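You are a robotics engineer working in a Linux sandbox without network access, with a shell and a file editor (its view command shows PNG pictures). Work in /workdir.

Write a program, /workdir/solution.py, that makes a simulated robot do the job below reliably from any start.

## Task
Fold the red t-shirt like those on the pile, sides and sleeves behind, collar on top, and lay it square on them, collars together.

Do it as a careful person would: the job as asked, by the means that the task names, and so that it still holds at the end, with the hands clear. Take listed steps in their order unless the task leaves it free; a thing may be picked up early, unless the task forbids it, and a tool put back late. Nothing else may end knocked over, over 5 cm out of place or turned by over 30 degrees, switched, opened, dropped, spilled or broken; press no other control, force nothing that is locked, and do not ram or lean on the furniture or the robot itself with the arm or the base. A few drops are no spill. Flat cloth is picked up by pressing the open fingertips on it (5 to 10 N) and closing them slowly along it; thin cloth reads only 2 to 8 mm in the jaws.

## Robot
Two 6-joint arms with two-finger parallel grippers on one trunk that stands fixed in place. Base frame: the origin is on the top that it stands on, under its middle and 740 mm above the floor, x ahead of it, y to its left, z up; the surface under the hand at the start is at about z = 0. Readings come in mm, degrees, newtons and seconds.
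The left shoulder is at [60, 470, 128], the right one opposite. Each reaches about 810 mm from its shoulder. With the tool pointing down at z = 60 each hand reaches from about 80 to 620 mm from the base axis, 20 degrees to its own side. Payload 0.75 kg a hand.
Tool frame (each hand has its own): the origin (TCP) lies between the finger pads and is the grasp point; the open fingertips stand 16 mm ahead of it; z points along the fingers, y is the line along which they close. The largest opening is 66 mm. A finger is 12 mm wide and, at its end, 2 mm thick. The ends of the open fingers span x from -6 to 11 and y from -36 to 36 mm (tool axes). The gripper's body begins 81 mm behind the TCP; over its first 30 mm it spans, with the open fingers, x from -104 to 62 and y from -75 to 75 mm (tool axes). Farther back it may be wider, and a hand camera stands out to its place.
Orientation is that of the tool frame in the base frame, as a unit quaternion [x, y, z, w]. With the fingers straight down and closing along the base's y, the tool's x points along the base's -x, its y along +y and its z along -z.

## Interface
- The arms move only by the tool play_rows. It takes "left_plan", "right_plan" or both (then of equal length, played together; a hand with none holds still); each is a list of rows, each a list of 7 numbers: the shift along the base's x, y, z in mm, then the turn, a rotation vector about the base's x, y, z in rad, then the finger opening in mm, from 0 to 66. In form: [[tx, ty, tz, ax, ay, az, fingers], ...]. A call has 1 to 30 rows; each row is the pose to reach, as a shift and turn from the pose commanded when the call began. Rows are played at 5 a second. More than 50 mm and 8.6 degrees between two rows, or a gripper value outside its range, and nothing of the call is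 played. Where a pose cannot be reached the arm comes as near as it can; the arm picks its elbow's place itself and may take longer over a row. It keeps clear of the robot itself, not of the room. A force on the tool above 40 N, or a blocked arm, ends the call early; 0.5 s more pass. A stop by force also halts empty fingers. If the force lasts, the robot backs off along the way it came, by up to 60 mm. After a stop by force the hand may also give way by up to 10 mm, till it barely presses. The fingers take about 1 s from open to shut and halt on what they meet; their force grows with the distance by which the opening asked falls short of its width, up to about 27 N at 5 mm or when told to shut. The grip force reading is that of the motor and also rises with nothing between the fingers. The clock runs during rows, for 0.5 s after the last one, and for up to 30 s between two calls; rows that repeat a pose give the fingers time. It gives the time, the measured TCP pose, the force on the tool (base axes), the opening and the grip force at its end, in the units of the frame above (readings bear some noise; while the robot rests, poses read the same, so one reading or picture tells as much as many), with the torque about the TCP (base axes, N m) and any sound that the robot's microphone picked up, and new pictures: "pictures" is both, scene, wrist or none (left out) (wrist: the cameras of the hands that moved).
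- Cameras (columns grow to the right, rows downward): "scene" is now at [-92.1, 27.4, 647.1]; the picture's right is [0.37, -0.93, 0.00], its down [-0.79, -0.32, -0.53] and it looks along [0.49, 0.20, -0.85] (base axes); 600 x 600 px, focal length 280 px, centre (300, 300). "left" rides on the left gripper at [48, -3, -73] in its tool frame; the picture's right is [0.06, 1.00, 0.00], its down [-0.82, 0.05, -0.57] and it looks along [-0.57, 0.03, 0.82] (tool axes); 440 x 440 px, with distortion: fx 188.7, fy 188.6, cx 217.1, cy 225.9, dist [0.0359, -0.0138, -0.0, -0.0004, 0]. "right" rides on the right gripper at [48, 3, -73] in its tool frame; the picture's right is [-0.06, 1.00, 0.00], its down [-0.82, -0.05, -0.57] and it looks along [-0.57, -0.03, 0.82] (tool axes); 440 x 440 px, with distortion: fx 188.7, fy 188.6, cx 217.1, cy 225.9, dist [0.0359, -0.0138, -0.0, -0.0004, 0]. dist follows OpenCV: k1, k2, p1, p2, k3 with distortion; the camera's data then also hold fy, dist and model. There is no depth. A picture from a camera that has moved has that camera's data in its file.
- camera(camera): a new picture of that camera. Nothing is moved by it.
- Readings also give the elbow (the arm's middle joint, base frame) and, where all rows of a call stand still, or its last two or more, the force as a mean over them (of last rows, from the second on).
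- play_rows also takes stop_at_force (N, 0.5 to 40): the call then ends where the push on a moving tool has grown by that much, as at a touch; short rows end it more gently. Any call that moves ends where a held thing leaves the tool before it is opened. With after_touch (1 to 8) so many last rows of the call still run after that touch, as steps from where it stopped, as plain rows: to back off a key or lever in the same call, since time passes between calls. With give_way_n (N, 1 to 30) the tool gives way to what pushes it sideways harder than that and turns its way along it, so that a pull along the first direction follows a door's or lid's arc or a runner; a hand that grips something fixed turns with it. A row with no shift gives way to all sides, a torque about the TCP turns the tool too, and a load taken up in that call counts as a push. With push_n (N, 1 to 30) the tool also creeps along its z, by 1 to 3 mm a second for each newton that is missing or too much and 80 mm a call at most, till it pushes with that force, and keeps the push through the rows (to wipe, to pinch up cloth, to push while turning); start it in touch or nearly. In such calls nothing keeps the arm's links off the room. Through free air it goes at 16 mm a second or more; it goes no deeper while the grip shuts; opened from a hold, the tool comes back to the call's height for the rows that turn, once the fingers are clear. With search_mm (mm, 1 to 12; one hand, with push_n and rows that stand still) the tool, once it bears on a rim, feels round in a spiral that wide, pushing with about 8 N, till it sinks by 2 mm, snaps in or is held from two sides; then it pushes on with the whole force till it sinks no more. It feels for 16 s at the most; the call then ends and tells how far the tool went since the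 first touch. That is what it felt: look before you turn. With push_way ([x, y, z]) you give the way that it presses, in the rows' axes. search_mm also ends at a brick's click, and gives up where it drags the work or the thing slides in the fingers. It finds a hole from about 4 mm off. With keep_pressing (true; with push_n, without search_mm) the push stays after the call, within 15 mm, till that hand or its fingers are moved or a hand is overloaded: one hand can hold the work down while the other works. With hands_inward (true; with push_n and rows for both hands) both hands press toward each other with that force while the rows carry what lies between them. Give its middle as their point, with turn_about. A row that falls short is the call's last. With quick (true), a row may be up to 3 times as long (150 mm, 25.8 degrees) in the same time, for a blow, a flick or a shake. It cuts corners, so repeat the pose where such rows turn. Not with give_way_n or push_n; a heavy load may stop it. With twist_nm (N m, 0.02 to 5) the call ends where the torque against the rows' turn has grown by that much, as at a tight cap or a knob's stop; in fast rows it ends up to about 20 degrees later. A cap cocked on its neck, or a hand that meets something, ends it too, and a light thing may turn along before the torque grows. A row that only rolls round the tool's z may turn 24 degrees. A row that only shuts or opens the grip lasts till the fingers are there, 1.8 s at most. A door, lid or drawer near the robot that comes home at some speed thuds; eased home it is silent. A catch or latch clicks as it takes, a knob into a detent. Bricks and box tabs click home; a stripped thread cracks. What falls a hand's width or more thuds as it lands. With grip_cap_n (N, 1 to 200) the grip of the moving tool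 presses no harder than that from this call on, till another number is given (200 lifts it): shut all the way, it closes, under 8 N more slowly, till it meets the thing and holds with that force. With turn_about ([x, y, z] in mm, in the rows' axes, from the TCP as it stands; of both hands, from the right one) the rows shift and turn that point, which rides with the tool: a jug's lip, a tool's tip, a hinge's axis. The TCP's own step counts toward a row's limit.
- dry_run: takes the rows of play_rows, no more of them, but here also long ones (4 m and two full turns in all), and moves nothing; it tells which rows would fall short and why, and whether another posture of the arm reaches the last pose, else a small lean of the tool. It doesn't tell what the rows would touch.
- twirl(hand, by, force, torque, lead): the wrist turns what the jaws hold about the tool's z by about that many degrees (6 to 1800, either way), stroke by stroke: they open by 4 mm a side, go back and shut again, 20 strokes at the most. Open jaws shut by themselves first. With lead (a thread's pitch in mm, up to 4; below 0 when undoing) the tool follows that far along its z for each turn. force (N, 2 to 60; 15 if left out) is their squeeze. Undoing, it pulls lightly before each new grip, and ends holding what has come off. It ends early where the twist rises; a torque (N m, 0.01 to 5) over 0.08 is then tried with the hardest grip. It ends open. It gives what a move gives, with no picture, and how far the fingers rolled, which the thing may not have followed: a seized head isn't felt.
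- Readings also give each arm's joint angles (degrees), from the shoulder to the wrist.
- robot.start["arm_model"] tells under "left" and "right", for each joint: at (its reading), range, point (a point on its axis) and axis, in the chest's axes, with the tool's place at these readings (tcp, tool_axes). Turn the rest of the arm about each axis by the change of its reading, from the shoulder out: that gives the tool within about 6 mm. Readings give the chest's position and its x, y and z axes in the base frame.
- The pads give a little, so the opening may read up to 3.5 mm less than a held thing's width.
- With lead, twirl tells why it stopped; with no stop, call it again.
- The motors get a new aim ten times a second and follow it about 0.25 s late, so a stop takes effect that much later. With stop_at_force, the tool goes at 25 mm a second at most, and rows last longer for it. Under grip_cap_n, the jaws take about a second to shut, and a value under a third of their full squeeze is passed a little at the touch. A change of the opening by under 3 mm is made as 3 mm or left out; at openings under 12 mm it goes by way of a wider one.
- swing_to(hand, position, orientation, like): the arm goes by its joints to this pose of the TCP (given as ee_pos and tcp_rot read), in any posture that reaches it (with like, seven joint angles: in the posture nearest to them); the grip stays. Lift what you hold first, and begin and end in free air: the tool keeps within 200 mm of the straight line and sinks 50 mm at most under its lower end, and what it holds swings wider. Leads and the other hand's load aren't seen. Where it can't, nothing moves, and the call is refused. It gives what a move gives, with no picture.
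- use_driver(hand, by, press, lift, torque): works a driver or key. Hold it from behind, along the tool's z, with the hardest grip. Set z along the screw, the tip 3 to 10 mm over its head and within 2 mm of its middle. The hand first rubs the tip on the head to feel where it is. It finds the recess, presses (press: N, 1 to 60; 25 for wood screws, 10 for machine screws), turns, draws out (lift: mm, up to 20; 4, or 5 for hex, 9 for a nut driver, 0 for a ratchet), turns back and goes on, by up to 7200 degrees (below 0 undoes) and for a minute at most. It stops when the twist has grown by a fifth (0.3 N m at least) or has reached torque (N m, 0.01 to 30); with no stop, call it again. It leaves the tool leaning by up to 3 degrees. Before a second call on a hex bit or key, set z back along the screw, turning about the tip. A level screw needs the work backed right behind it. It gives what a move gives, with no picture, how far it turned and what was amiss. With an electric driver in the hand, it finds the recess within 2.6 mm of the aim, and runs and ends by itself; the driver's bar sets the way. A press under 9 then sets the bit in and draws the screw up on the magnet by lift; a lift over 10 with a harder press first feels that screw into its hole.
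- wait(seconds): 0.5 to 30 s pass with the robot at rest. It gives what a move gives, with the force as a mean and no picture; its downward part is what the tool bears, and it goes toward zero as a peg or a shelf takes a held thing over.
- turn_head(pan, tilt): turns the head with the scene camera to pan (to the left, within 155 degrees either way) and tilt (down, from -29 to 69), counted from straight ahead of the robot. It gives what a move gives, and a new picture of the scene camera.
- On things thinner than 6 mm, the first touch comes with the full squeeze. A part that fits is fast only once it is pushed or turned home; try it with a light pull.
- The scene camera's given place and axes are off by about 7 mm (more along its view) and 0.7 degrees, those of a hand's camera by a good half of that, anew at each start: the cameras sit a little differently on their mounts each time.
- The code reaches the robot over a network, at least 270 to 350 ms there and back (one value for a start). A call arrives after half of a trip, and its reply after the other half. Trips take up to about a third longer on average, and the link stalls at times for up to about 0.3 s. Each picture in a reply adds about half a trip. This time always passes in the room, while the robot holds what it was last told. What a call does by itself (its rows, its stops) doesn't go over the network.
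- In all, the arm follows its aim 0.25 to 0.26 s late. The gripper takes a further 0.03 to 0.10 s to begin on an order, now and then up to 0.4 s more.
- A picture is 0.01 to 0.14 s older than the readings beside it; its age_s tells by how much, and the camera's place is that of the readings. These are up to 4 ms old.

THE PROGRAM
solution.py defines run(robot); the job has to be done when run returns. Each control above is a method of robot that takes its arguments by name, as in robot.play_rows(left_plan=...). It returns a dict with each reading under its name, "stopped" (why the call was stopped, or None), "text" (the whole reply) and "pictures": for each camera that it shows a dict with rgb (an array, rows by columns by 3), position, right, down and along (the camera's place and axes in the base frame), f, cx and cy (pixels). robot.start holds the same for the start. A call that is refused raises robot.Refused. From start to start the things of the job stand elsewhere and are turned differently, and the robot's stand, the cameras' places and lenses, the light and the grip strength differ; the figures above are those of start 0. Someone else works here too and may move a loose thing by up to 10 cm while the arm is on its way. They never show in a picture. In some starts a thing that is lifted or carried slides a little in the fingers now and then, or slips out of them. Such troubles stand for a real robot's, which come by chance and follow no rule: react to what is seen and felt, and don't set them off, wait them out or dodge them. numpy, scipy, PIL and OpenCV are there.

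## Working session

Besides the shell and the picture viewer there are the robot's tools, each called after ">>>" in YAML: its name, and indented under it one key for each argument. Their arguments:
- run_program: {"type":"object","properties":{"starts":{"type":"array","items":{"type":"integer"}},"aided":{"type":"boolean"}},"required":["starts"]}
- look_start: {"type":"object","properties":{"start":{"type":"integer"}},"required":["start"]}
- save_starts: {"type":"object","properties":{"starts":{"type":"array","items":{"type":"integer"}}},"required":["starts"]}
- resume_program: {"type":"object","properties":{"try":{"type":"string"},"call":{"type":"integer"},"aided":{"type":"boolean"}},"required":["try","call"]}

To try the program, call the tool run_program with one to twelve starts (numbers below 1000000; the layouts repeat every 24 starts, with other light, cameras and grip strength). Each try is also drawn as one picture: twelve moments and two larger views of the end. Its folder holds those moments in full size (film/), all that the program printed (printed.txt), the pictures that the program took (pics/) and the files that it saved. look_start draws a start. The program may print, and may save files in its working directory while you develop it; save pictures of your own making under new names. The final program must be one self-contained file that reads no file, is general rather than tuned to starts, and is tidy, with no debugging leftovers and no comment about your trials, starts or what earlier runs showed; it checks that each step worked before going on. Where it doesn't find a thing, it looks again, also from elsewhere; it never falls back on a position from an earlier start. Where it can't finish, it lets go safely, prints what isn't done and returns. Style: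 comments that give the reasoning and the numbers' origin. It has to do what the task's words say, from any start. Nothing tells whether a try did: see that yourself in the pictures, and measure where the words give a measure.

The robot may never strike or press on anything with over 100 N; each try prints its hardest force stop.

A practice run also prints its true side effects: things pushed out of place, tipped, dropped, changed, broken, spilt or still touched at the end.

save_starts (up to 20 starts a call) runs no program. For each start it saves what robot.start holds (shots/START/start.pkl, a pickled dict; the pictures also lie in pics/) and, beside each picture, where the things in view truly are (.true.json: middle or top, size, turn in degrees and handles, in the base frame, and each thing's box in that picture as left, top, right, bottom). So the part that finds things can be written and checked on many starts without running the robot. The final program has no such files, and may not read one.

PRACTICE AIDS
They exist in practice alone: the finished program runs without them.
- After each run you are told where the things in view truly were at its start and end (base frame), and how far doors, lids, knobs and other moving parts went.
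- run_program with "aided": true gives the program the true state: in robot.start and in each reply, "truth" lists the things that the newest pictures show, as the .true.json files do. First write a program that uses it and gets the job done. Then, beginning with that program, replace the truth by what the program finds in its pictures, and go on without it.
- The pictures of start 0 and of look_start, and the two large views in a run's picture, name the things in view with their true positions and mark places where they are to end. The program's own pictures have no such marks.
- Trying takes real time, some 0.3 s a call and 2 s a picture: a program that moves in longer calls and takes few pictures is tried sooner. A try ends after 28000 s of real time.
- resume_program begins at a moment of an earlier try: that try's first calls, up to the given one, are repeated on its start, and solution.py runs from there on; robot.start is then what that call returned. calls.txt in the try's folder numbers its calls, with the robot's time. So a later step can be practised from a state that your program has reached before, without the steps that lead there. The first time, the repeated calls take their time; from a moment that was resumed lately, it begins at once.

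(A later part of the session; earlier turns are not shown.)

```bash
cd /workdir; for s in 1 7; do echo "=== $s"; cut -c1-260 runs/014_start$s/log.txt; done
```

```text
=== 1
  0.0 #0 layout 1 key 1
  0.0 #0 {'firm': 200, 'final_lean': 50, 'bite': 30, 'fold_gap': 44}
  3.3 #2 table -136.0 602.0 pile [ 222. -154.] -167
  6.2 #3 pinch left [ 63. 257.] closing -108 yaw -18 [0. 0.] guess [0. 0.] shift [-10. -20.]
 10.7 #4 pinched real 75 l [ 62. 253.   4.] F[ 1. -3.  8.] w3.2/29.5
 17.6 #5 trailed real 186 l [282. 495. 129.] F[ 6. -1.  2.] w3.2/29.4 [[299, 298, 2], [337, 150, 1], [323, 74, 6], [282, 479, 127]] [350.0, 317.0, 2.0] 149.0
 20.5 #6 pinch right [306. 100.] closing 105 yaw 24 [13.  6.] guess [-4. -8.] shift [  4. -34.]
 24.4 #7 pinched real 285 r [305. 107.  -1.] F[ 3. 12.  9.] w2.9/32.5
 31.3 #9 away 435 real 374 l [456. 361.  77.] F[-9.  2.  0.] w3.2/29.4 r [455. -83.  88.] F[-6. -4. -0.] w2.5/33.0 [[192, 278, 4], [204, -14, 2], [472, -109, 87], [460, 347, 74]] [472.0, 122.0, 2.0] 100.0
 31.3 #9 hem [180. 134.] 1 3.3
 35.8 #11 pinch right [199.  53.] closing 91 yaw 1 [0. 0.] guess [  3. -31.] shift [ -1. -31.]
 44.0 #12 pinched real 517 r [199.  53.  -1.] F[ 1.  2. 11.] w4.3/8.6
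 45.2 #13 pinched firm real 534 r [199.  53.  -1.] F[ 0. -1.  6.] w4.3/8.3
 52.6 #15 toward 425 real 620 l [206. 351.  50.] F[ 6. -6.  0.] w3.2/29.7 r [210. -85.  90.] F[ 4. 10.  0.] w4.0/6.6 [[276, 41, 2], [200, -117, 58], [512, 16, 8], [213, 339, 47]] [411.0, 253.0, 2.0] 103.0
 52.6 #15 top [404. 275.] -133 1 1.5
 57.9 #17 pinch left [441. 172.] closing 125 yaw -145 [0. 0.] guess [ -7. -18.] shift [  9. -30.]
 66.0 #18 pinched real 795 l [444. 170.   3.] F[ 2. -2. 10.] w3.8/8.4
 67.3 #19 pinched firm real 819 l [444. 170.   3.] F[ 6. -5.  8.] w3.8/8.3
 71.5 #20 hung 382 real 875 l [512. 367. 383.] F[ 2. -1. -4.] w3.6/7.8 r [511. -15. 393.] F[-12. -13. -12.] w3.8/6.6 [[495, -60, 166], [535, -45, 364], [538, 292, 255], [485, 257, 49]] [523.0, 364.0, 281.0] 411.0
 77.2 #22 laid 389 real 950 l [182. 311.  11.] F[ 0. -1.  4.] w3.8/8.0 r [265. -69.  14.] F[-0.  2.  5.] w3.8/5.6 [[457, -53, 2], [314, -73, 14], [312, 273, 10], [491, 261, 1]] [263.0, 336.0, 2.0] 28.0
 81.1 #24 see the first side [242. 370.] -81 from [255. 366.] -80 4.9 [[-78.0, -77.0, -73.0, -68.0, -64.0], [179.0, 232.0, 165.0, 158.0, 156.0]] [[31.0, 27.0, 13.0], [422.0, 433.0, 432.0]]
 81.1 #24 seen real 972 [[457, -53, 2], [313, -73, 14], [312, 273, 10], [491, 261, 1]] [264.0, 337.0, 2.0] 28.0
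 81.1 #24 PILE MOVED [-6. -5.  0.] at seen
 81.1 #24 SETBACK the first side did not come out right
 88.3 #27 pinch left [264. -61.] closing 64 yaw -16 [ 7. -2.] guess [  2. -24.] shift [ -8. -28.]
 92.2 #28 pinched real 1017 l [272. -64.   7.] F[  4. -12.  10.] w3.8/33.0
100.2 #30 trailed real 1114 l [268. 501. 130.] F[ 4. -1.  4.] w3.8/32.8 [[221, 328, 24], [304, 475, 127], [321, 281, 1], [305, 112, 1]] [251.0, 127.0, 13.0] 154.0
103.2 #31 pinch right [358. 165.] closing 156 yaw 66 [11. 26.] guess [  3. -32.] shift [  9. -30.]
107.5 #32 pinched real 1205 r [356. 175.   2.] F[-2. -1.  9.] w2.7/32.8
114.7 #34 away 396 real 1289 l [463. 335.  79.] F[-10.   3.  -0.] w3.8/33.0 r [455. -72.  92.] F[-7. -6.  1.] w2.7/32.7 [[433, 168, 15], [512, 320, 72], [233, 158, 6], [397, -80, 86]] [367.0, -65.0, 2.0] 109.0
114.7 #34 hem [545.  62.] 180 4.9
114.7 #34 top [360. -54.] 54 1 1.6
119.3 #36 pinch left [241. 174.] closing -23 yaw 67 [0. 0.] guess [ -3. -26.] shift [ -3. -20.]
127.3 #37 pinched real 1446 l [246. 176.   4.] F[ 2. -2.  9.] w3.4/9.2
128.6 #38 pinched firm real 1468 l [246. 177.   4.] F[ 4. -5.  4.] w3.4/9.2
135.6 #40 away 435 real 1606 l [457. 351.  80.] F[-2. -4.  3.] w3.4/8.5 r [451. -77.  88.] F[1. 6. 5.] w2.9/33.5 [[288, -66, 2], [234, 234, 12], [461, 329, 79], [401, -70, 83]] [418.0, 71.0, 55.0] 105.0
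135.6 #40 hem [252.  95.] 10 2.9
140.1 #42 pinch right [284.  18.] closing 100 yaw 10 [0. 0.] guess [  2. -31.] shift [  4. -31.]
148.2 #43 pinched real 1887 r [287.  19.  -0.] F[ 3.  6. 10.] w3.8/6.1
149.5 #44 pinched firm real 1916 r [287.  19.  -0.] F[ 0. -0.  6.] w3.8/6.0
156.7 #46 toward 425 real 2081 l [205. 349.  55.] F[ 4. -6.  0.] w3.2/7.8 r [209. -85.  96.] F[3. 5. 3.] w3.2/4.7 [[198, -119, 63], [285, 32, 2], [204, 336, 53], [516, 16, 3]] [395.0, 238.0, 2.0] 109.0
156.7 #46 top [383. 266.] -126 1 3.3
164.3 #48 toward 440 real 2230 l [210. 348.  47.] F[ 6. -4. -0.] w3.2/8.3 r [211. -97.  89.] F[3. 9. 2.] w3.1/3.8 [[201, -132, 50], [309, 26, 1], [209, 335, 45], [521, 10, 3]] [400.0, 236.0, 2.0] 101.0
164.3 #48 top [391. 263.] -127 1 2.8
164.3 #48 WRONG WAY UP
172.7 #51 pinch left [504.  33.] closing 156 yaw -66 [ 14. -32.] guess [  5. -29.] shift [ 13. -37.]
176.6 #52 pinched real 2342 l [506.  25.  14.] F[-5.  4. 10.] w3.2/33.1
184.6 #54 trailed real 2471 l [278. 505. 126.] F[0. 0. 4.] w3.1/33.0 [[308, 281, 1], [316, 26, 2], [325, 121, 1], [268, 488, 124]] [261.0, 338.0, 2.0] 144.0
187.4 #55 pinch right [309.  64.] closing 108 yaw 18 [0. 0.] guess [  5. -31.] shift [  3. -31.]
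195.5 #56 pinched real 2581 r [308.  70.  -1.] F[ 5. 12. 10.] w3.6/8.9
196.7 #57 pinched firm real 2593 r [307.  70.  -0.] F[0. 0. 6.] w3.6/8.3
203.5 #59 away 435 real 2658 l [458. 355.  82.] F[-4.  1.  2.] w3.1/32.9 r [462. -89.  88.] F[2. 2. 4.] w3.4/8.3 [[348, 69, 1], [466, -113, 92], [197, 0, 9], [458, 334, 78]] [291.0, 241.0, 2.0] 107.0
203.5 #59 hem [433. 366.] -63 4.9
203.5 #59 top [281. 263.] -42 -1 2.3
208.3 #61 pinch right [213.  15.] closing 35 yaw -55 [0. 0.] guess [  1. -31.] shift [ -7. -23.]
212.6 #62 pinched real 2747 r [212.  19.  -2.] F[-2. -9. 11.] w2.5/33.3
219.6 #64 away 435 real 2833 l [459. 354.  85.] F[-7.  1.  1.] w3.1/32.5 r [461. -87.  88.] F[2. 2. 5.] w2.3/33.7 [[196, 272, 6], [193, -29, 2], [463, -110, 100], [459, 333, 81]] [406.0, 110.0, 6.0] 101.0
219.6 #64 hem [180. 129.] 0 1.9
224.2 #66 pinch right [199.  48.] closing 90 yaw 0 [0. 0.] guess [ -1. -28.] shift [ -1. -32.]
228.7 #67 pinched real 2949 r [201.  48.  -1.] F[ 0. -1.  9.] w3.2/32.7
236.3 #69 toward 425 real 3049 l [202. 351.  57.] F[ 6. -7. -0.] w3.1/33.0 r [210. -83.  92.] F[1. 3. 4.] w2.7/32.9 [[277, 39, 2], [205, -116, 55], [508, 19, 1], [197, 340, 52]] [391.0, 255.0, 2.0] 104.0
236.3 #69 top [387. 276.] -131 1 1.2
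241.3 #71 pinch left [428. 175.] closing 127 yaw -143 [0. 0.] guess [  8. -29.] shift None
241.3 #71 SETBACK the cloth is not where it was seen
249.8 #74 pinch left [479.  40.] closing 151 yaw -90 [  6. -14.] guess [  9. -34.] shift [  9. -30.]
257.9 #75 pinched real 3162 l [482.  39.   8.] F[ 4. -6.  8.] w0.0/0.2
257.9 #75 SETBACK the fingers shut on nothing
=== 7
  0.0 #0 layout 7 key 5
  0.0 #0 {'firm': 30, 'final_lean': 50, 'bite': 30, 'fold_gap': 44}
  3.2 #2 table -128.0 610.0 pile [ 138. -236.] -176
  6.0 #3 pinch left [ 78. 256.] closing -109 yaw -19 [0. 0.] guess [0. 0.] shift [-10.  -4.]
 10.3 #4 pinched real 88 l [ 77. 253.   2.] F[ 0. -1. 10.] w3.6/23.9
 17.2 #5 trailed real 201 l [283. 484. 129.] F[ 3. -0.  3.] w3.6/23.4 [[359, 260, 2], [285, 133, 1], [333, 75, 4], [287, 482, 124]] [368.0, 327.0, 2.0] 150.0
 20.1 #6 pinch right [318.  91.] closing 113 yaw 23 [13.  6.] guess [-4. -2.] shift [-2. -6.]
 28.1 #7 pinched real 368 r [318.  98.   4.] F[1. 6. 8.] w4.0/7.1
 29.4 #8 pinched firm real 387 r [317.  97.   4.] F[-1. -0.  6.] w4.0/6.9
 36.1 #10 away 435 real 469 l [458. 353.  79.] F[-10.   3.  -0.] w3.6/23.4 r [458. -87.  85.] F[-12. -10.  -1.] w3.6/5.7 [[197, 271, 7], [197, -8, 2], [463, -93, 85], [464, 355, 76]] [480.0, 128.0, 2.0] 108.0
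 36.1 #10 hem [190. 131.] 0 2.7
 40.3 #12 pinch right [208.  50.] closing 90 yaw 0 [0. 0.] guess [-2. -5.] shift [-4. -3.]
 48.4 #13 pinched real 623 r [208.  54.   3.] F[ 0.  1. 10.] w4.2/8.5
 49.6 #14 pinched firm real 643 r [208.  54.   3.] F[-0. -3.  6.] w4.2/8.4
 57.0 #16 toward 425 real 736 l [206. 351.  57.] F[ 5. -6.  1.] w3.6/23.5 r [213. -83.  91.] F[1. 3. 4.] w4.0/8.2 [[277, 59, 2], [195, -103, 48], [503, 31, 9], [212, 355, 57]] [404.0, 268.0, 2.0] 102.0
 57.0 #16 top [401. 278.] -132 1 1.7
 62.1 #18 pinch left [439. 175.] closing 126 yaw -144 [0. 0.] guess [-7. -3.] shift [-1. -5.]
 66.6 #19 pinched real 858 l [441. 174.   3.] F[ 3. -2.  9.] w3.2/28.0
 70.6 #20 hung 382 real 903 l [503. 294. 378.] F[ 0. -1. -6.] w3.0/28.0 r [501. -87. 390.] F[-11.  -9.  -9.] w4.0/7.7 [[495, -103, 157], [520, -103, 344], [530, 232, 250], [491, 221, 55]] [500.0, 317.0, 298.0] 400.0
 76.1 #22 laid 393 real 974 l [186. 309.  11.] F[-1. -2.  5.] w3.0/28.1 r [188. -84.  13.] F[0. 1. 4.] w4.0/7.9 [[402, -82, 2], [248, -90, 18], [316, 253, 10], [490, 241, 1]] [249.0, 333.0, 2.0] 25.0
 80.2 #24 see the first side [227. 350.] -86 from [267. 347.] -92 4.2 [[-62.0, -64.0, -67.0, -69.0, -73.0], [179.0, 244.0, 162.0, 159.0, 157.0]] [[51.0, 21.0, 16.0], [437.0, 433.0, 434.0]]
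 80.2 #24 seen real 994 [[402, -82, 2], [248, -89, 18], [316, 253, 10], [490, 241, 1]] [249.0, 333.0, 2.0] 21.0
 80.2 #24 SETBACK the first side is folded askew
 87.6 #27 pinch left [197. -76.] closing 47 yaw -43 [0. 0.] guess [-5. -4.] shift [-15. -10.]
 95.7 #28 pinched real 1078 l [200. -78.   3.] F[ 1. -1. 10.] w4.0/9.5
 96.9 #29 pinched firm real 1091 l [200. -78.   3.] F[-0.  6.  7.] w4.0/10.2
104.7 #31 trailed real 1190 l [275. 481. 132.] F[ 2. -0.  4.] w3.6/8.8 [[315, 315, 20], [307, 490, 88], [272, 201, 8], [322, 75, 5]] [279.0, 142.0, 2.0] 146.0
107.6 #32 pinch right [314.  98.] closing 134 yaw 44 [10. 10.] guess [-3. -5.] shift [-1. -5.]
112.0 #33 pinched real 1280 r [313. 103.   5.] F[-5. -9.  6.] w2.2/28.5
118.8 #35 away 435 real 1387 l [454. 354.  78.] F[-10.   2.  -1.] w3.6/8.8 r [456. -92.  83.] F[-12.  -9.  -2.] w2.0/28.1 [[397, 203, 2], [476, 358, 26], [162, 218, 7], [448, -104, 77]] [280.0, -14.0, 2.0] 93.0
118.8 #35 hem [523. 225.] -176 5.0
118.8 #35 top [276. -15.] 45 -1 1.9
123.0 #37 pinch right [520. -96.] closing 122 yaw 41 [16. 14.] guess [-2. -5.] shift [-28.  35.]
127.9 #38 pinched real 1508 r [512. -79.   8.] F[-3. -1.  9.] w4.0/27.8
135.0 #40 away 435 real 1660 l [459. 354.  77.] F[-10.   3.  -1.] w3.6/8.6 r [457. -87.  85.] F[-12. -12.  -1.] w4.0/27.5 [[363, 225, 2], [478, 364, 26], [174, 200, 6], [422, -73, 89]] [304.0, -24.0, 2.0] 106.0
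135.0 #40 hem [515. 193.] -179 4.9
135.0 #40 top [307. -27.] 55 1 2.9
139.4 #42 pinch left [186. 200.] closing -22 yaw 68 [0. 0.] guess [-9. -6.] shift [-3. -2.]
147.5 #43 pinched real 1930 l [192. 200.   2.] F[ 3. -3. 10.] w2.8/10.8
148.7 #44 pinched firm real 1963 l [192. 200.   2.] F[ 1. -2.  4.] w2.6/10.3
155.7 #46 away 435 real 2158 l [456. 354.  79.] F[-10.   2.  -0.] w2.4/10.0 r [462. -83.  90.] F[-4. -3.  2.] w3.8/28.0 [[203, 0, 2], [205, 287, 2], [456, 352, 84], [427, -68, 94]] [397.0, 116.0, 27.0] 110.0
155.7 #46 hem [357. -17.] 86 2.0
155.7 #46 top [460. 345.] -30 1 4.6
160.0 #48 pinch right [220.  10.] closing 46 yaw -44 [0. 0.] guess [-5. -1.] shift [-1. -3.]
168.1 #49 pinched real 2365 r [227.  11.   2.] F[ 0. -0.  9.] w4.0/4.5
169.3 #50 pinched firm real 2386 r [226.   9.   2.] F[-1. -7.  4.] w4.0/3.7
176.3 #52 away 435 real 2491 l [458. 355.  77.] F[-12.   3.   0.] w2.4/10.9 r [454. -87.  88.] F[-8. -8. -1.] w2.4/28.0 [[439, -69, 87], [285, 89, 24], [458, 353, 83], [221, 27, 4]] [369.0, 176.0, 2.0] 105.0
176.3 #52 hem [487. 102.] -174 4.8
176.3 #52 top [381.  -9.] 44 -1 4.0
180.7 #54 pinch right [238.  40.] closing 36 yaw -54 [0. 0.] guess [-2. -3.] shift [-8. -1.]
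188.7 #55 pinched real 2614 r [239.  44.   2.] F[-0. -5.  9.] w4.0/10.2
190.0 #56 pinched firm real 2628 r [239.  43.   2.] F[-2. -7.  6.] w4.0/10.6
196.9 #58 away 434 real 2722 l [459. 353.  77.] F[-10.   3.  -0.] w2.4/10.4 r [454. -86.  85.] F[-11. -11.  -1.] w3.8/9.7 [[223, -3, 2], [257, 310, 12], [459, 351, 83], [434, -68, 90]] [435.0, 138.0, 6.0] 104.0
196.9 #58 hem [235. 159.] -7 1.7
201.2 #60 pinch right [243.  76.] closing 83 yaw -7 [0. 0.] guess [-3. -4.] shift [-7. -4.]
209.3 #61 pinched real 2853 r [240.  79.   3.] F[-0. -2.  9.] w3.6/9.7
210.5 #62 pinched firm real 2870 r [240.  78.   3.] F[-2. -8.  6.] w3.6/9.5
217.7 #64 toward 425 real 2953 l [206. 350.  52.] F[ 6. -6.  1.] w2.4/10.7 r [208. -83.  89.] F[2. 6. 2.] w3.2/8.3 [[189, -102, 34], [308, 57, 2], [206, 350, 58], [486, 76, 6]] [257.0, 146.0, 29.0] 99.0
217.7 #64 top [201. 234.] 12 1 4.3
225.0 #66 toward 440 real 3015 l [210. 346.  47.] F[ 6. -7.  0.] w2.6/10.2 r [209. -94.  88.] F[2. 8. 1.] w3.2/8.0 [[190, -109, 30], [306, 48, 2], [211, 346, 52], [487, 70, 6]] [260.0, 143.0, 29.0] 96.0
225.0 #66 top [200. 234.] 10 1 4.4
232.3 #68 toward 410 real 3074 l [214. 346.  49.] F[ 7. -5.  1.] w2.6/10.8 r [209. -65.  86.] F[2. 6. 1.] w2.4/7.4 [[199, -83, 20], [332, 61, 2], [215, 346, 55], [510, 83, 6]] [287.0, 157.0, 19.0] 94.0
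232.3 #68 top [208. 229.] 11 1 4.5
232.3 #68 SETBACK the collar did not come to lie open
239.7 #71 pinch left [488.  87.] closing 163 yaw -107 [0. 0.] guess [-4. -6.] shift [-6. -8.]
244.4 #72 pinched real 3123 l [489.  82.   3.] F[-2.  2. 10.] w3.6/28.7
252.3 #74 trailed real 3183 l [278. 481. 127.] F[1. 0. 4.] w3.2/27.6 [[332, 253, 3], [307, 52, 2], [272, 161, 1], [260, 495, 125]] [196.0, 321.0, 10.0] 142.0
255.0 #75 pinch right [303.  73.] closing 90 yaw 10 [7. 1.] guess [-5. -1.] shift [-3. -5.]
259.3 #76 pinched real 3234 r [305.  76.   3.] F[ 2. 11. 11.] w3.4/28.0
266.0 #78 away 435 real 3283 l [459. 355.  80.] F[-10.   2.   0.] w3.2/27.9 r [456. -85.  86.] F[2. 2. 2.] w3.2/27.7 [[353, 83, 7], [441, -67, 88], [195, 23, 8], [441, 356, 78]] [284.0, 260.0, 9.0] 102.0
266.0 #78 hem [516.  83.] -176 4.7
266.0 #78 top [430. 360.] -46 1 4.4
270.5 #80 pinch right [217.  26.] closing 32 yaw -58 [0. 0.] guess [-4. -3.] shift [-8. -1.]
278.8 #81 pinched real 3423 r [220.  29.   2.] F[ 0. -1.  9.] w4.8/4.8
280.1 #82 pinched firm real 3432 r [220.  29.   2.] F[-0. -3.  6.] w4.6/3.9
287.2 #84 away 435 real 3531 l [457. 355.  74.] F[-10.   2.  -0.] w3.2/28.1 r [456. -88.  87.] F[-12. -13.  -2.] w2.8/27.8 [[207, 288, 8], [220, -21, 2], [432, -70, 94], [439, 355, 72]] [390.0, 143.0, 6.0] 109.0
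287.2 #84 hem [507. 145.] 180 3.6
287.2 #84 top [212. 251.] -23 -1 4.0
291.4 #86 pinch right [231.   1.] closing 55 yaw -35 [0. 0.] guess [-6. -0.] shift [-4. -2.]
295.6 #87 pinched real 3653 r [234.   3.   2.] F[ 3.  7. 13.] w3.6/28.5
302.6 #89 away 435 real 3698 l [457. 355.  78.] F[-10.   3.  -0.] w3.2/27.6 r [454. -88.  85.] F[-12. -11.  -2.] w3.6/27.8 [[282, 99, 9], [438, -70, 84], [255, 32, 10], [438, 355, 77]] [369.0, 263.0, 2.0] 107.0
302.6 #89 hem [502. 151.] -176 4.2
302.6 #89 top [364. 275.] -50 -1 2.2
306.9 #91 pinch right [261.  39.] closing 27 yaw -63 [0. 0.] guess [-5. -2.] shift [-5. -2.]
310.9 #92 pinched real 3751 r [269.  41.   2.] F[ 0. -1.  9.] w2.2/28.2
317.8 #94 away 435 real 3803 l [455. 352.  72.] F[-9.  2. -1.] w3.2/28.0 r [456. -87.  84.] F[-11. -12.  -2.] w2.2/27.9 [[268, 337, 2], [231, 43, 2], [440, -69, 93], [438, 352, 71]] [397.0, 157.0, 6.0] 101.0
317.8 #94 hem [234. 184.] -7 3.1
322.1 #96 pinch right [242. 101.] closing 83 yaw -7 [1. 6.] guess [-3. -6.] shift [-5. -4.]
326.5 #97 pinched real 3858 r [242. 104.   3.] F[ -5. -16.   6.] w3.4/28.7
333.7 #99 toward 425 real 3916 l [203. 350.  54.] F[ 5. -6.  1.] w3.2/28.3 r [210. -81.  93.] F[1. 4. 2.] w3.0/27.9 [[301, 57, 2], [224, -99, 61], [423, 18, 10], [187, 352, 51]] [206.0, 141.0, 64.0] 104.0
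333.7 #99 top [192. 172.] 14 1 4.4
341.0 #101 toward 440 real 3986 l [210. 349.  47.] F[ 6. -7.  2.] w3.2/27.6 r [209. -96.  89.] F[2. 8. 2.] w2.8/28.1 [[317, 52, 2], [221, -107, 49], [425, 12, 10], [193, 351, 45]] [207.0, 141.0, 62.0] 100.0
341.0 #101 top [193. 172.] 13 1 4.1
348.2 #103 toward 410 real 4047 l [211. 345.  45.] F[ 7. -7. -0.] w3.2/27.6 r [209. -64.  87.] F[1. 3. 3.] w2.8/27.8 [[339, 68, 1], [219, -89, 60], [443, 17, 11], [194, 347, 44]] [218.0, 148.0, 32.0] 98.0
348.2 #103 top [189. 179.] 12 1 3.9
348.2 #103 SETBACK the collar did not come to lie open
```

```bash
cd /workdir; cat tools/snaps.py; python3 tools/snaps.py 014 'the_first_side' -s 0,1,4,5,7,9,10,13,14,17,20,23 -c 4 -k 1.2 2>&1 | tail
```

```text
# usage: snaps.py run tag[,nth] ... : tiles the debug snapshots; one row per start unless -c is given
import argparse,re
exec(open('/workdir/tools/lib2.py').read())
ap=argparse.ArgumentParser(); ap.add_argument('run',type=int); ap.add_argument('tags',nargs='+'); ap.add_argument('-s',default=''); ap.add_argument('-c',type=int,default=0)
ap.add_argument('-k',type=float,default=1); ap.add_argument('-o',default='out/a.png'); ap.add_argument('-p',action='store_true')
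a=ap.parse_args(); ims=[]
for d in runs(a.run):
    if a.s and str(num(d)) not in a.s.split(','): continue
    for tag in a.tags:
        t,_,n=tag.partition(','); fs=sorted(f for f in glob.glob(d+'/snap_*.jpg') if re.fullmatch(t,os.path.basename(f)[9:-4]))
        if n: fs=fs[int(n):][:1]
        for f in fs: ims.append(label(cv2.imread(f)[:,:,::-1].copy(),f'{num(d)} {os.path.basename(f)[5:-4].lstrip("0")}',0.42))
        if not fs and a.p: ims.append(np.zeros((10,10,3),np.uint8))
tile(ims,a.c or 4,a.o,a.k)
```

View /workdir/out/a.png

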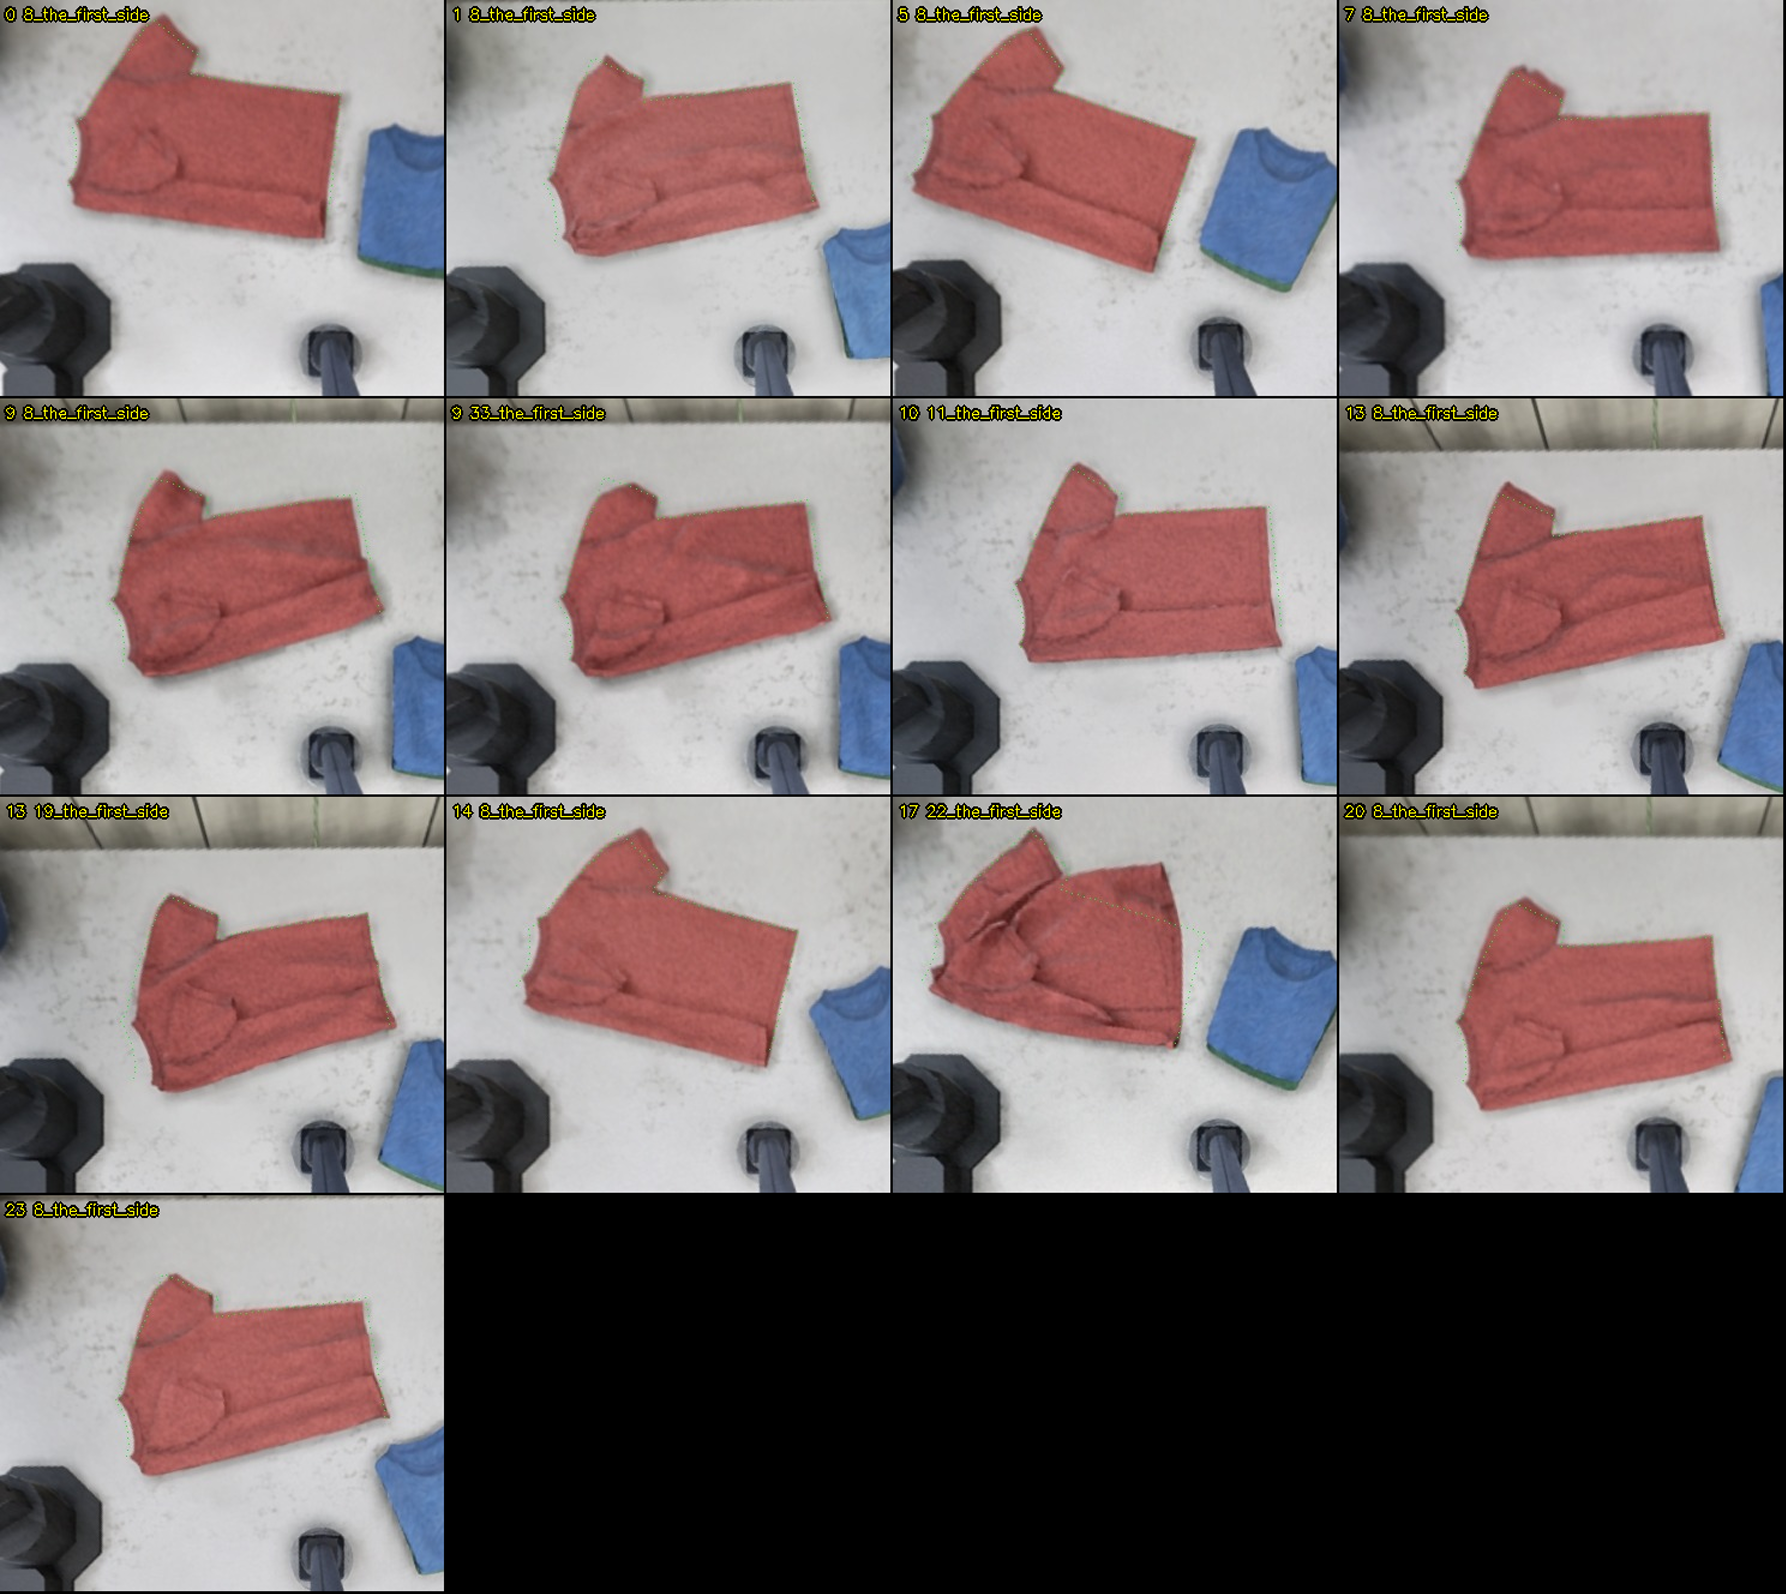

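```bash
cd /workdir; for s in 0 1 5 7 9 10 13 14 17 20 23; do echo "== $s $(grep -m1 table runs/014_start$s/log.txt | cut -c10-)"; grep -E "hung|laid|see the first" runs/014_start$s/log.txt | sed -E 's/real [0-9]+//; s/\.0//g' | cut -c1-250; done
```

```text
== 0 table -80.0 666.0 pile [ 359. -161.] 172
 62.8 #19 hung 381  l [569. 335. 378.] F[-0. -1. -4.] w3.2/26.7 r [567. -46. 386.] F[-13. -10.  -9.] w3.5/27.2 [[584, -51, 154], [608, -21, 379], [584, 281, 252], [555, 267, 55]] [573, 372, 291] 400
 68.5 #21 laid 386  l [262. 396.  11.] F[-5.  1. -2.] w3/26.5 r [216.  13.  13.] F[0. 2. 4.] w3.5/27.1 [[441, -22, 2], [257, 12, 20], [387, 327, 13], [561, 284, 1]] [351, 421, 2] 28
 72.8 #23 see the first side [336. 426.] -96 from [352. 420.] -100 3.3 [[-81, -79, -83, -84, -87], [179, 238, 161, 156, 155]] [[16, 19, 8], [436, 433, 434]]
== 1 table -136.0 602.0 pile [ 222. -154.] -167
 71.5 #20 hung 382  l [512. 367. 383.] F[ 2. -1. -4.] w3.6/7.8 r [511. -15. 393.] F[-12. -13. -12.] w3.8/6.6 [[495, -60, 166], [535, -45, 364], [538, 292, 255], [485, 257, 49]] [523, 364, 281] 411
 77.2 #22 laid 389  l [182. 311.  11.] F[ 0. -1.  4.] w3.8/8 r [265. -69.  14.] F[-0.  2.  5.] w3.8/5.6 [[457, -53, 2], [314, -73, 14], [312, 273, 10], [491, 261, 1]] [263, 336, 2] 28
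 81.1 #24 see the first side [242. 370.] -81 from [255. 366.] -80 4.9 [[-78, -77, -73, -68, -64], [179, 232, 165, 158, 156]] [[31, 27, 13], [422, 433, 432]]
== 5 table -122.0 626.0 pile [ 339. -124.] 157
 70.4 #20 hung 379  l [556. 360. 379.] F[ 3. -1. -3.] w3.9/6.6 r [551. -19. 389.] F[-10. -10.  -7.] w3.9/10.3 [[545, -40, 159], [558, -30, 350], [584, 302, 247], [528, 285, 63]] [546, 388, 298] 402
 76.2 #22 laid 389  l [279. 480.  12.] F[-6. -0. -2.] w3.6/6.8 r [154. 111.  13.] F[  0. -13.   1.] w3.6/9.6 [[357, 32, 2], [194, 93, 17], [387, 387, 12], [529, 306, 6]] [354, 486, 2] 26
 81.8 #24 see the first side [353. 500.] -108 from [373. 486.] -112 3.2 [[-74, -74, -76, -78, -80], [189, 235, 160, 158, 156]] [[16, 20, 10], [435, 435, 435]]
== 7 table -128.0 610.0 pile [ 138. -236.] -176
 70.6 #20 hung 382  l [503. 294. 378.] F[ 0. -1. -6.] w3/28 r [501. -87. 390.] F[-11.  -9.  -9.] w4/7.7 [[495, -103, 157], [520, -103, 344], [530, 232, 250], [491, 221, 55]] [500, 317, 298] 400
 76.1 #22 laid 393  l [186. 309.  11.] F[-1. -2.  5.] w3/28.1 r [188. -84.  13.] F[0. 1. 4.] w4/7.9 [[402, -82, 2], [248, -90, 18], [316, 253, 10], [490, 241, 1]] [249, 333, 2] 25
 80.2 #24 see the first side [227. 350.] -86 from [267. 347.] -92 4.2 [[-62, -64, -67, -69, -73], [179, 244, 162, 159, 157]] [[51, 21, 16], [437, 433, 434]]
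== 9 table -186.0 560.0 pile [ 186. -198.] 178
 70.7 #20 hung 378  l [479. 348. 388.] F[ 9. -4.  5.] w3.5/10.7 r [476. -30. 394.] F[3. 4. 6.] w3.1/27 [[478, -38, 157], [510, -23, 352], [513, 314, 271], [452, 280, 52]] [468, 379, 288] 399
 76 #22 laid 390  l [151. 296.  10.] F[-1. -1.  5.] w3.5/10.6 r [233. -85.  12.] F[0. 2. 5.] w3.1/26.6 [[429, -36, 2], [301, -63, 24], [269, 273, 11], [465, 275, 3]] [223, 339, 2] 33
 79.8 #24 see the first side [206. 347.] -79 from [223. 350.] -80 4.7 [[-82, -81, -74, -68, -60], [188, 240, 162, 160, 154]] [[26, 21, 8], [390, 434, 425]]
266.7 #80 hung 381  l [481. 349. 377.] F[ 2. -2. -4.] w3.1/26.6 r [476. -32. 386.] F[-11. -12. -10.] w3.3/27 [[486, -47, 165], [513, -25, 333], [503, 311, 255], [453, 263, 45]] [472, 374, 275] 397
272.2 #82 laid 392  l [149. 298.  12.] F[0. 1. 3.] w3.1/26.8 r [235. -85.  12.] F[0. 2. 4.] w3.3/27.1 [[419, -49, 2], [299, -61, 26], [271, 284, 11], [423, 254, 1]] [224, 340, 2] 33
276 #84 see the first side [209. 346.] -81 from [223. 350.] -80 3.9 [[-84, -79, -71, -64, -60], [182, 226, 163, 160, 153]] [[18, 18, 7], [398, 435, 430]]
== 10 table -132.0 614.0 pile [ 174. -210.] -178
 87.8 #25 hung 376  l [502. 290. 385.] F[12. -6.  9.] w4.1/5.9 r [499. -86. 392.] F[-12.  -8. -10.] w3.4/27 [[493, -89, 167], [534, -81, 351], [534, 241, 264], [480, 215, 66]] [502, 323, 301] 404
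 93.1 #27 laid 390  l [185. 310.  15.] F[-0. -5.  5.] w4.1/5.9 r [189. -80.  13.] F[-0.  5.  5.] w3.4/27.1 [[400, -68, 2], [253, -74, 17], [309, 261, 12], [490, 238, 1]] [255, 341, 2] 31
 97.2 #29 see the first side [229. 335.] -85 from [267. 347.] -92 4.3 [[-72, -73, -78, -78, -79], [180, 235, 160, 159, 157]] [[16, 17, 8], [432, 426, 427]]
== 13 table -218.0 514.0 pile [ 166. -228.] 162
 67.8 #18 hung 381  l [449. 342. 385.] F[13. -5. 13.] w3.6/10.5 r [446. -39. 390.] F[-2. -1.  1.] w3.6/10.4 [[456, -62, 160], [478, -53, 344], [484, 279, 240], [428, 260, 60]] [453, 360, 303] 404
 73.1 #20 laid 389  l [126. 290.  11.] F[2. 2. 5.] w3.6/11.1 r [211. -89.  13.] F[0. 3. 6.] w3.6/9.9 [[400, -72, 2], [277, -85, 14], [281, 257, 13], [450, 263, 6]] [197, 325, 2] 25
 77 #22 see the first side [180. 343.] -81 from [199. 342.] -80 3.2 [[-67, -62, -59, -52, -55], [178, 243, 163, 158, 157]] [[19, 18, 11], [212, 435, 435]]
164.6 #45 hung 386  l [447. 342. 388.] F[ -9.   2. -13.] w4/6.8 r [446. -44. 390.] F[-11. -11. -12.] w3.6/10.2 [[439, -55, 165], [473, -42, 363], [450, 273, 241], [406, 260, 74]] [434, 353, 310] 405
170.2 #47 laid 389  l [128. 291.  13.] F[2. 2. 6.] w4/7.3 r [208. -90.  13.] F[-0.  4.  5.] w3.6/11.2 [[382, -67, 2], [262, -75, 9], [277, 255, 14], [427, 256, 1]] [186, 324, 2] 25
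174.2 #49 see the first side [174. 330.] -79 from [199. 342.] -80 4.3 [[-79, -72, -60, -49, -46], [170, 226, 161, 159, 154]] [[34, 36, 29], [239, 440, 437]]
== 14 table -130.0 610.0 pile [ 278. -127.] -155
 63.6 #18 hung 380  l [544. 301. 376.] F[ 3. -3. -0.] w3.5/12.4 r [542. -79. 392.] F[-14. -11. -12.] w3/32.6 [[557, -125, 159], [577, -106, 368], [575, 226, 259], [537, 178, 31]] [552, 301, 263] 410
 69.3 #20 laid 391  l [263. 403.  10.] F[-6.  2. -2.] w3.5/13 r [162.  25.  13.] F[ -0. -15.   1.] w3/33.1 [[382, -56, 2], [213, -7, 17], [354, 316, 9], [542, 217, 1]] [350, 388, 2] 27
 73.7 #22 see the first side [329. 417.] -104 from [356. 414.] -108 3.8 [[-77, -75, -74, -74, -76], [182, 255, 163, 156, 156]] [[25, 23, 18], [440, 438, 435]]
== 17 table -74.0 670.0 pile [ 337. -134.] 157
164.8 #48 hung 384  l [568. 367. 379.] F[ 9. -3.  3.] w3.8/5.1 r [568. -17. 393.] F[2. 3. 5.] w2.8/4 [[592, 32, 151], [584, -11, 326], [601, 312, 254], [520, 293, 50]] [560, 384, 283] 390
170.5 #50 laid 388  l [278. 465.  13.] F[-7. -3. -2.] w3.8/5.2 r [180.  90.  13.] F[  1. -16.   2.] w3.1/4.9 [[418, 73, 2], [242, 69, 4], [368, 363, 21], [529, 315, 3]] [330, 462, 2] 35
174.8 #52 see the first side [339. 484.] -105 from [372. 478.] -108 7.5 [[-67, -74, -71, -64, -48], [179, 222, 205, 238, 163]] [[29, 31, 14], [326, 439, 424]]
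== 20 table -218.0 534.0 pile [ 109. -255.] 162
 75.3 #21 hung 380  l [426. 333. 388.] F[-1. -2. -5.] w4.1/8.2 r [419. -47. 389.] F[-10. -10. -12.] w3/28 [[391, -76, 165], [416, -68, 348], [430, 271, 271], [396, 238, 62]] [414, 346, 296] 408
 80.8 #23 laid 390  l [ 96. 283.   8.] F[2. 4. 4.] w4.1/8.5 r [178. -98.  10.] F[0. 2. 6.] w3/28.6 [[348, -91, 2], [215, -97, 17], [209, 247, 7], [386, 229, 1]] [164, 311, 2] 24
 84.7 #25 see the first side [171. 341.] -85 from [167. 334.] -80 3.7 [[-97, -86, -78, -73, -67], [203, 236, 160, 158, 155]] [[15, 17, 8], [422, 442, 437]]
== 23 table -144.0 594.0 pile [ 191. -151.] -159
 77.5 #21 hung 381  l [480. 349. 385.] F[-0.  0. -7.] w3.4/11.6 r [475. -32. 391.] F[-12. -12. -11.] w3.4/33 [[464, -59, 166], [517, -51, 343], [512, 278, 252], [467, 248, 68]] [496, 358, 294] 405
 83 #23 laid 388  l [150. 295.  12.] F[ 0. -0.  4.] w3.4/12 r [236. -83.  13.] F[-0.  4.  4.] w3.4/33.2 [[422, -71, 2], [314, -84, 10], [299, 254, 14], [464, 253, 7]] [231, 321, 2] 25
 87 #25 see the first side [208. 340.] -81 from [223. 350.] -80 4.5 [[-81, -75, -67, -60, -52], [189, 226, 166, 158, 153]] [[20, 20, 15], [313, 438, 431]]
```

```bash
cd /workdir; python3 tools/snaps.py 014 'the_second_side,0' 'the_half_fold,0' rawlifted final wrist -s 0,5,10,14,20 -c 5 -k 1.0 -p
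```

```text
(no output)
```

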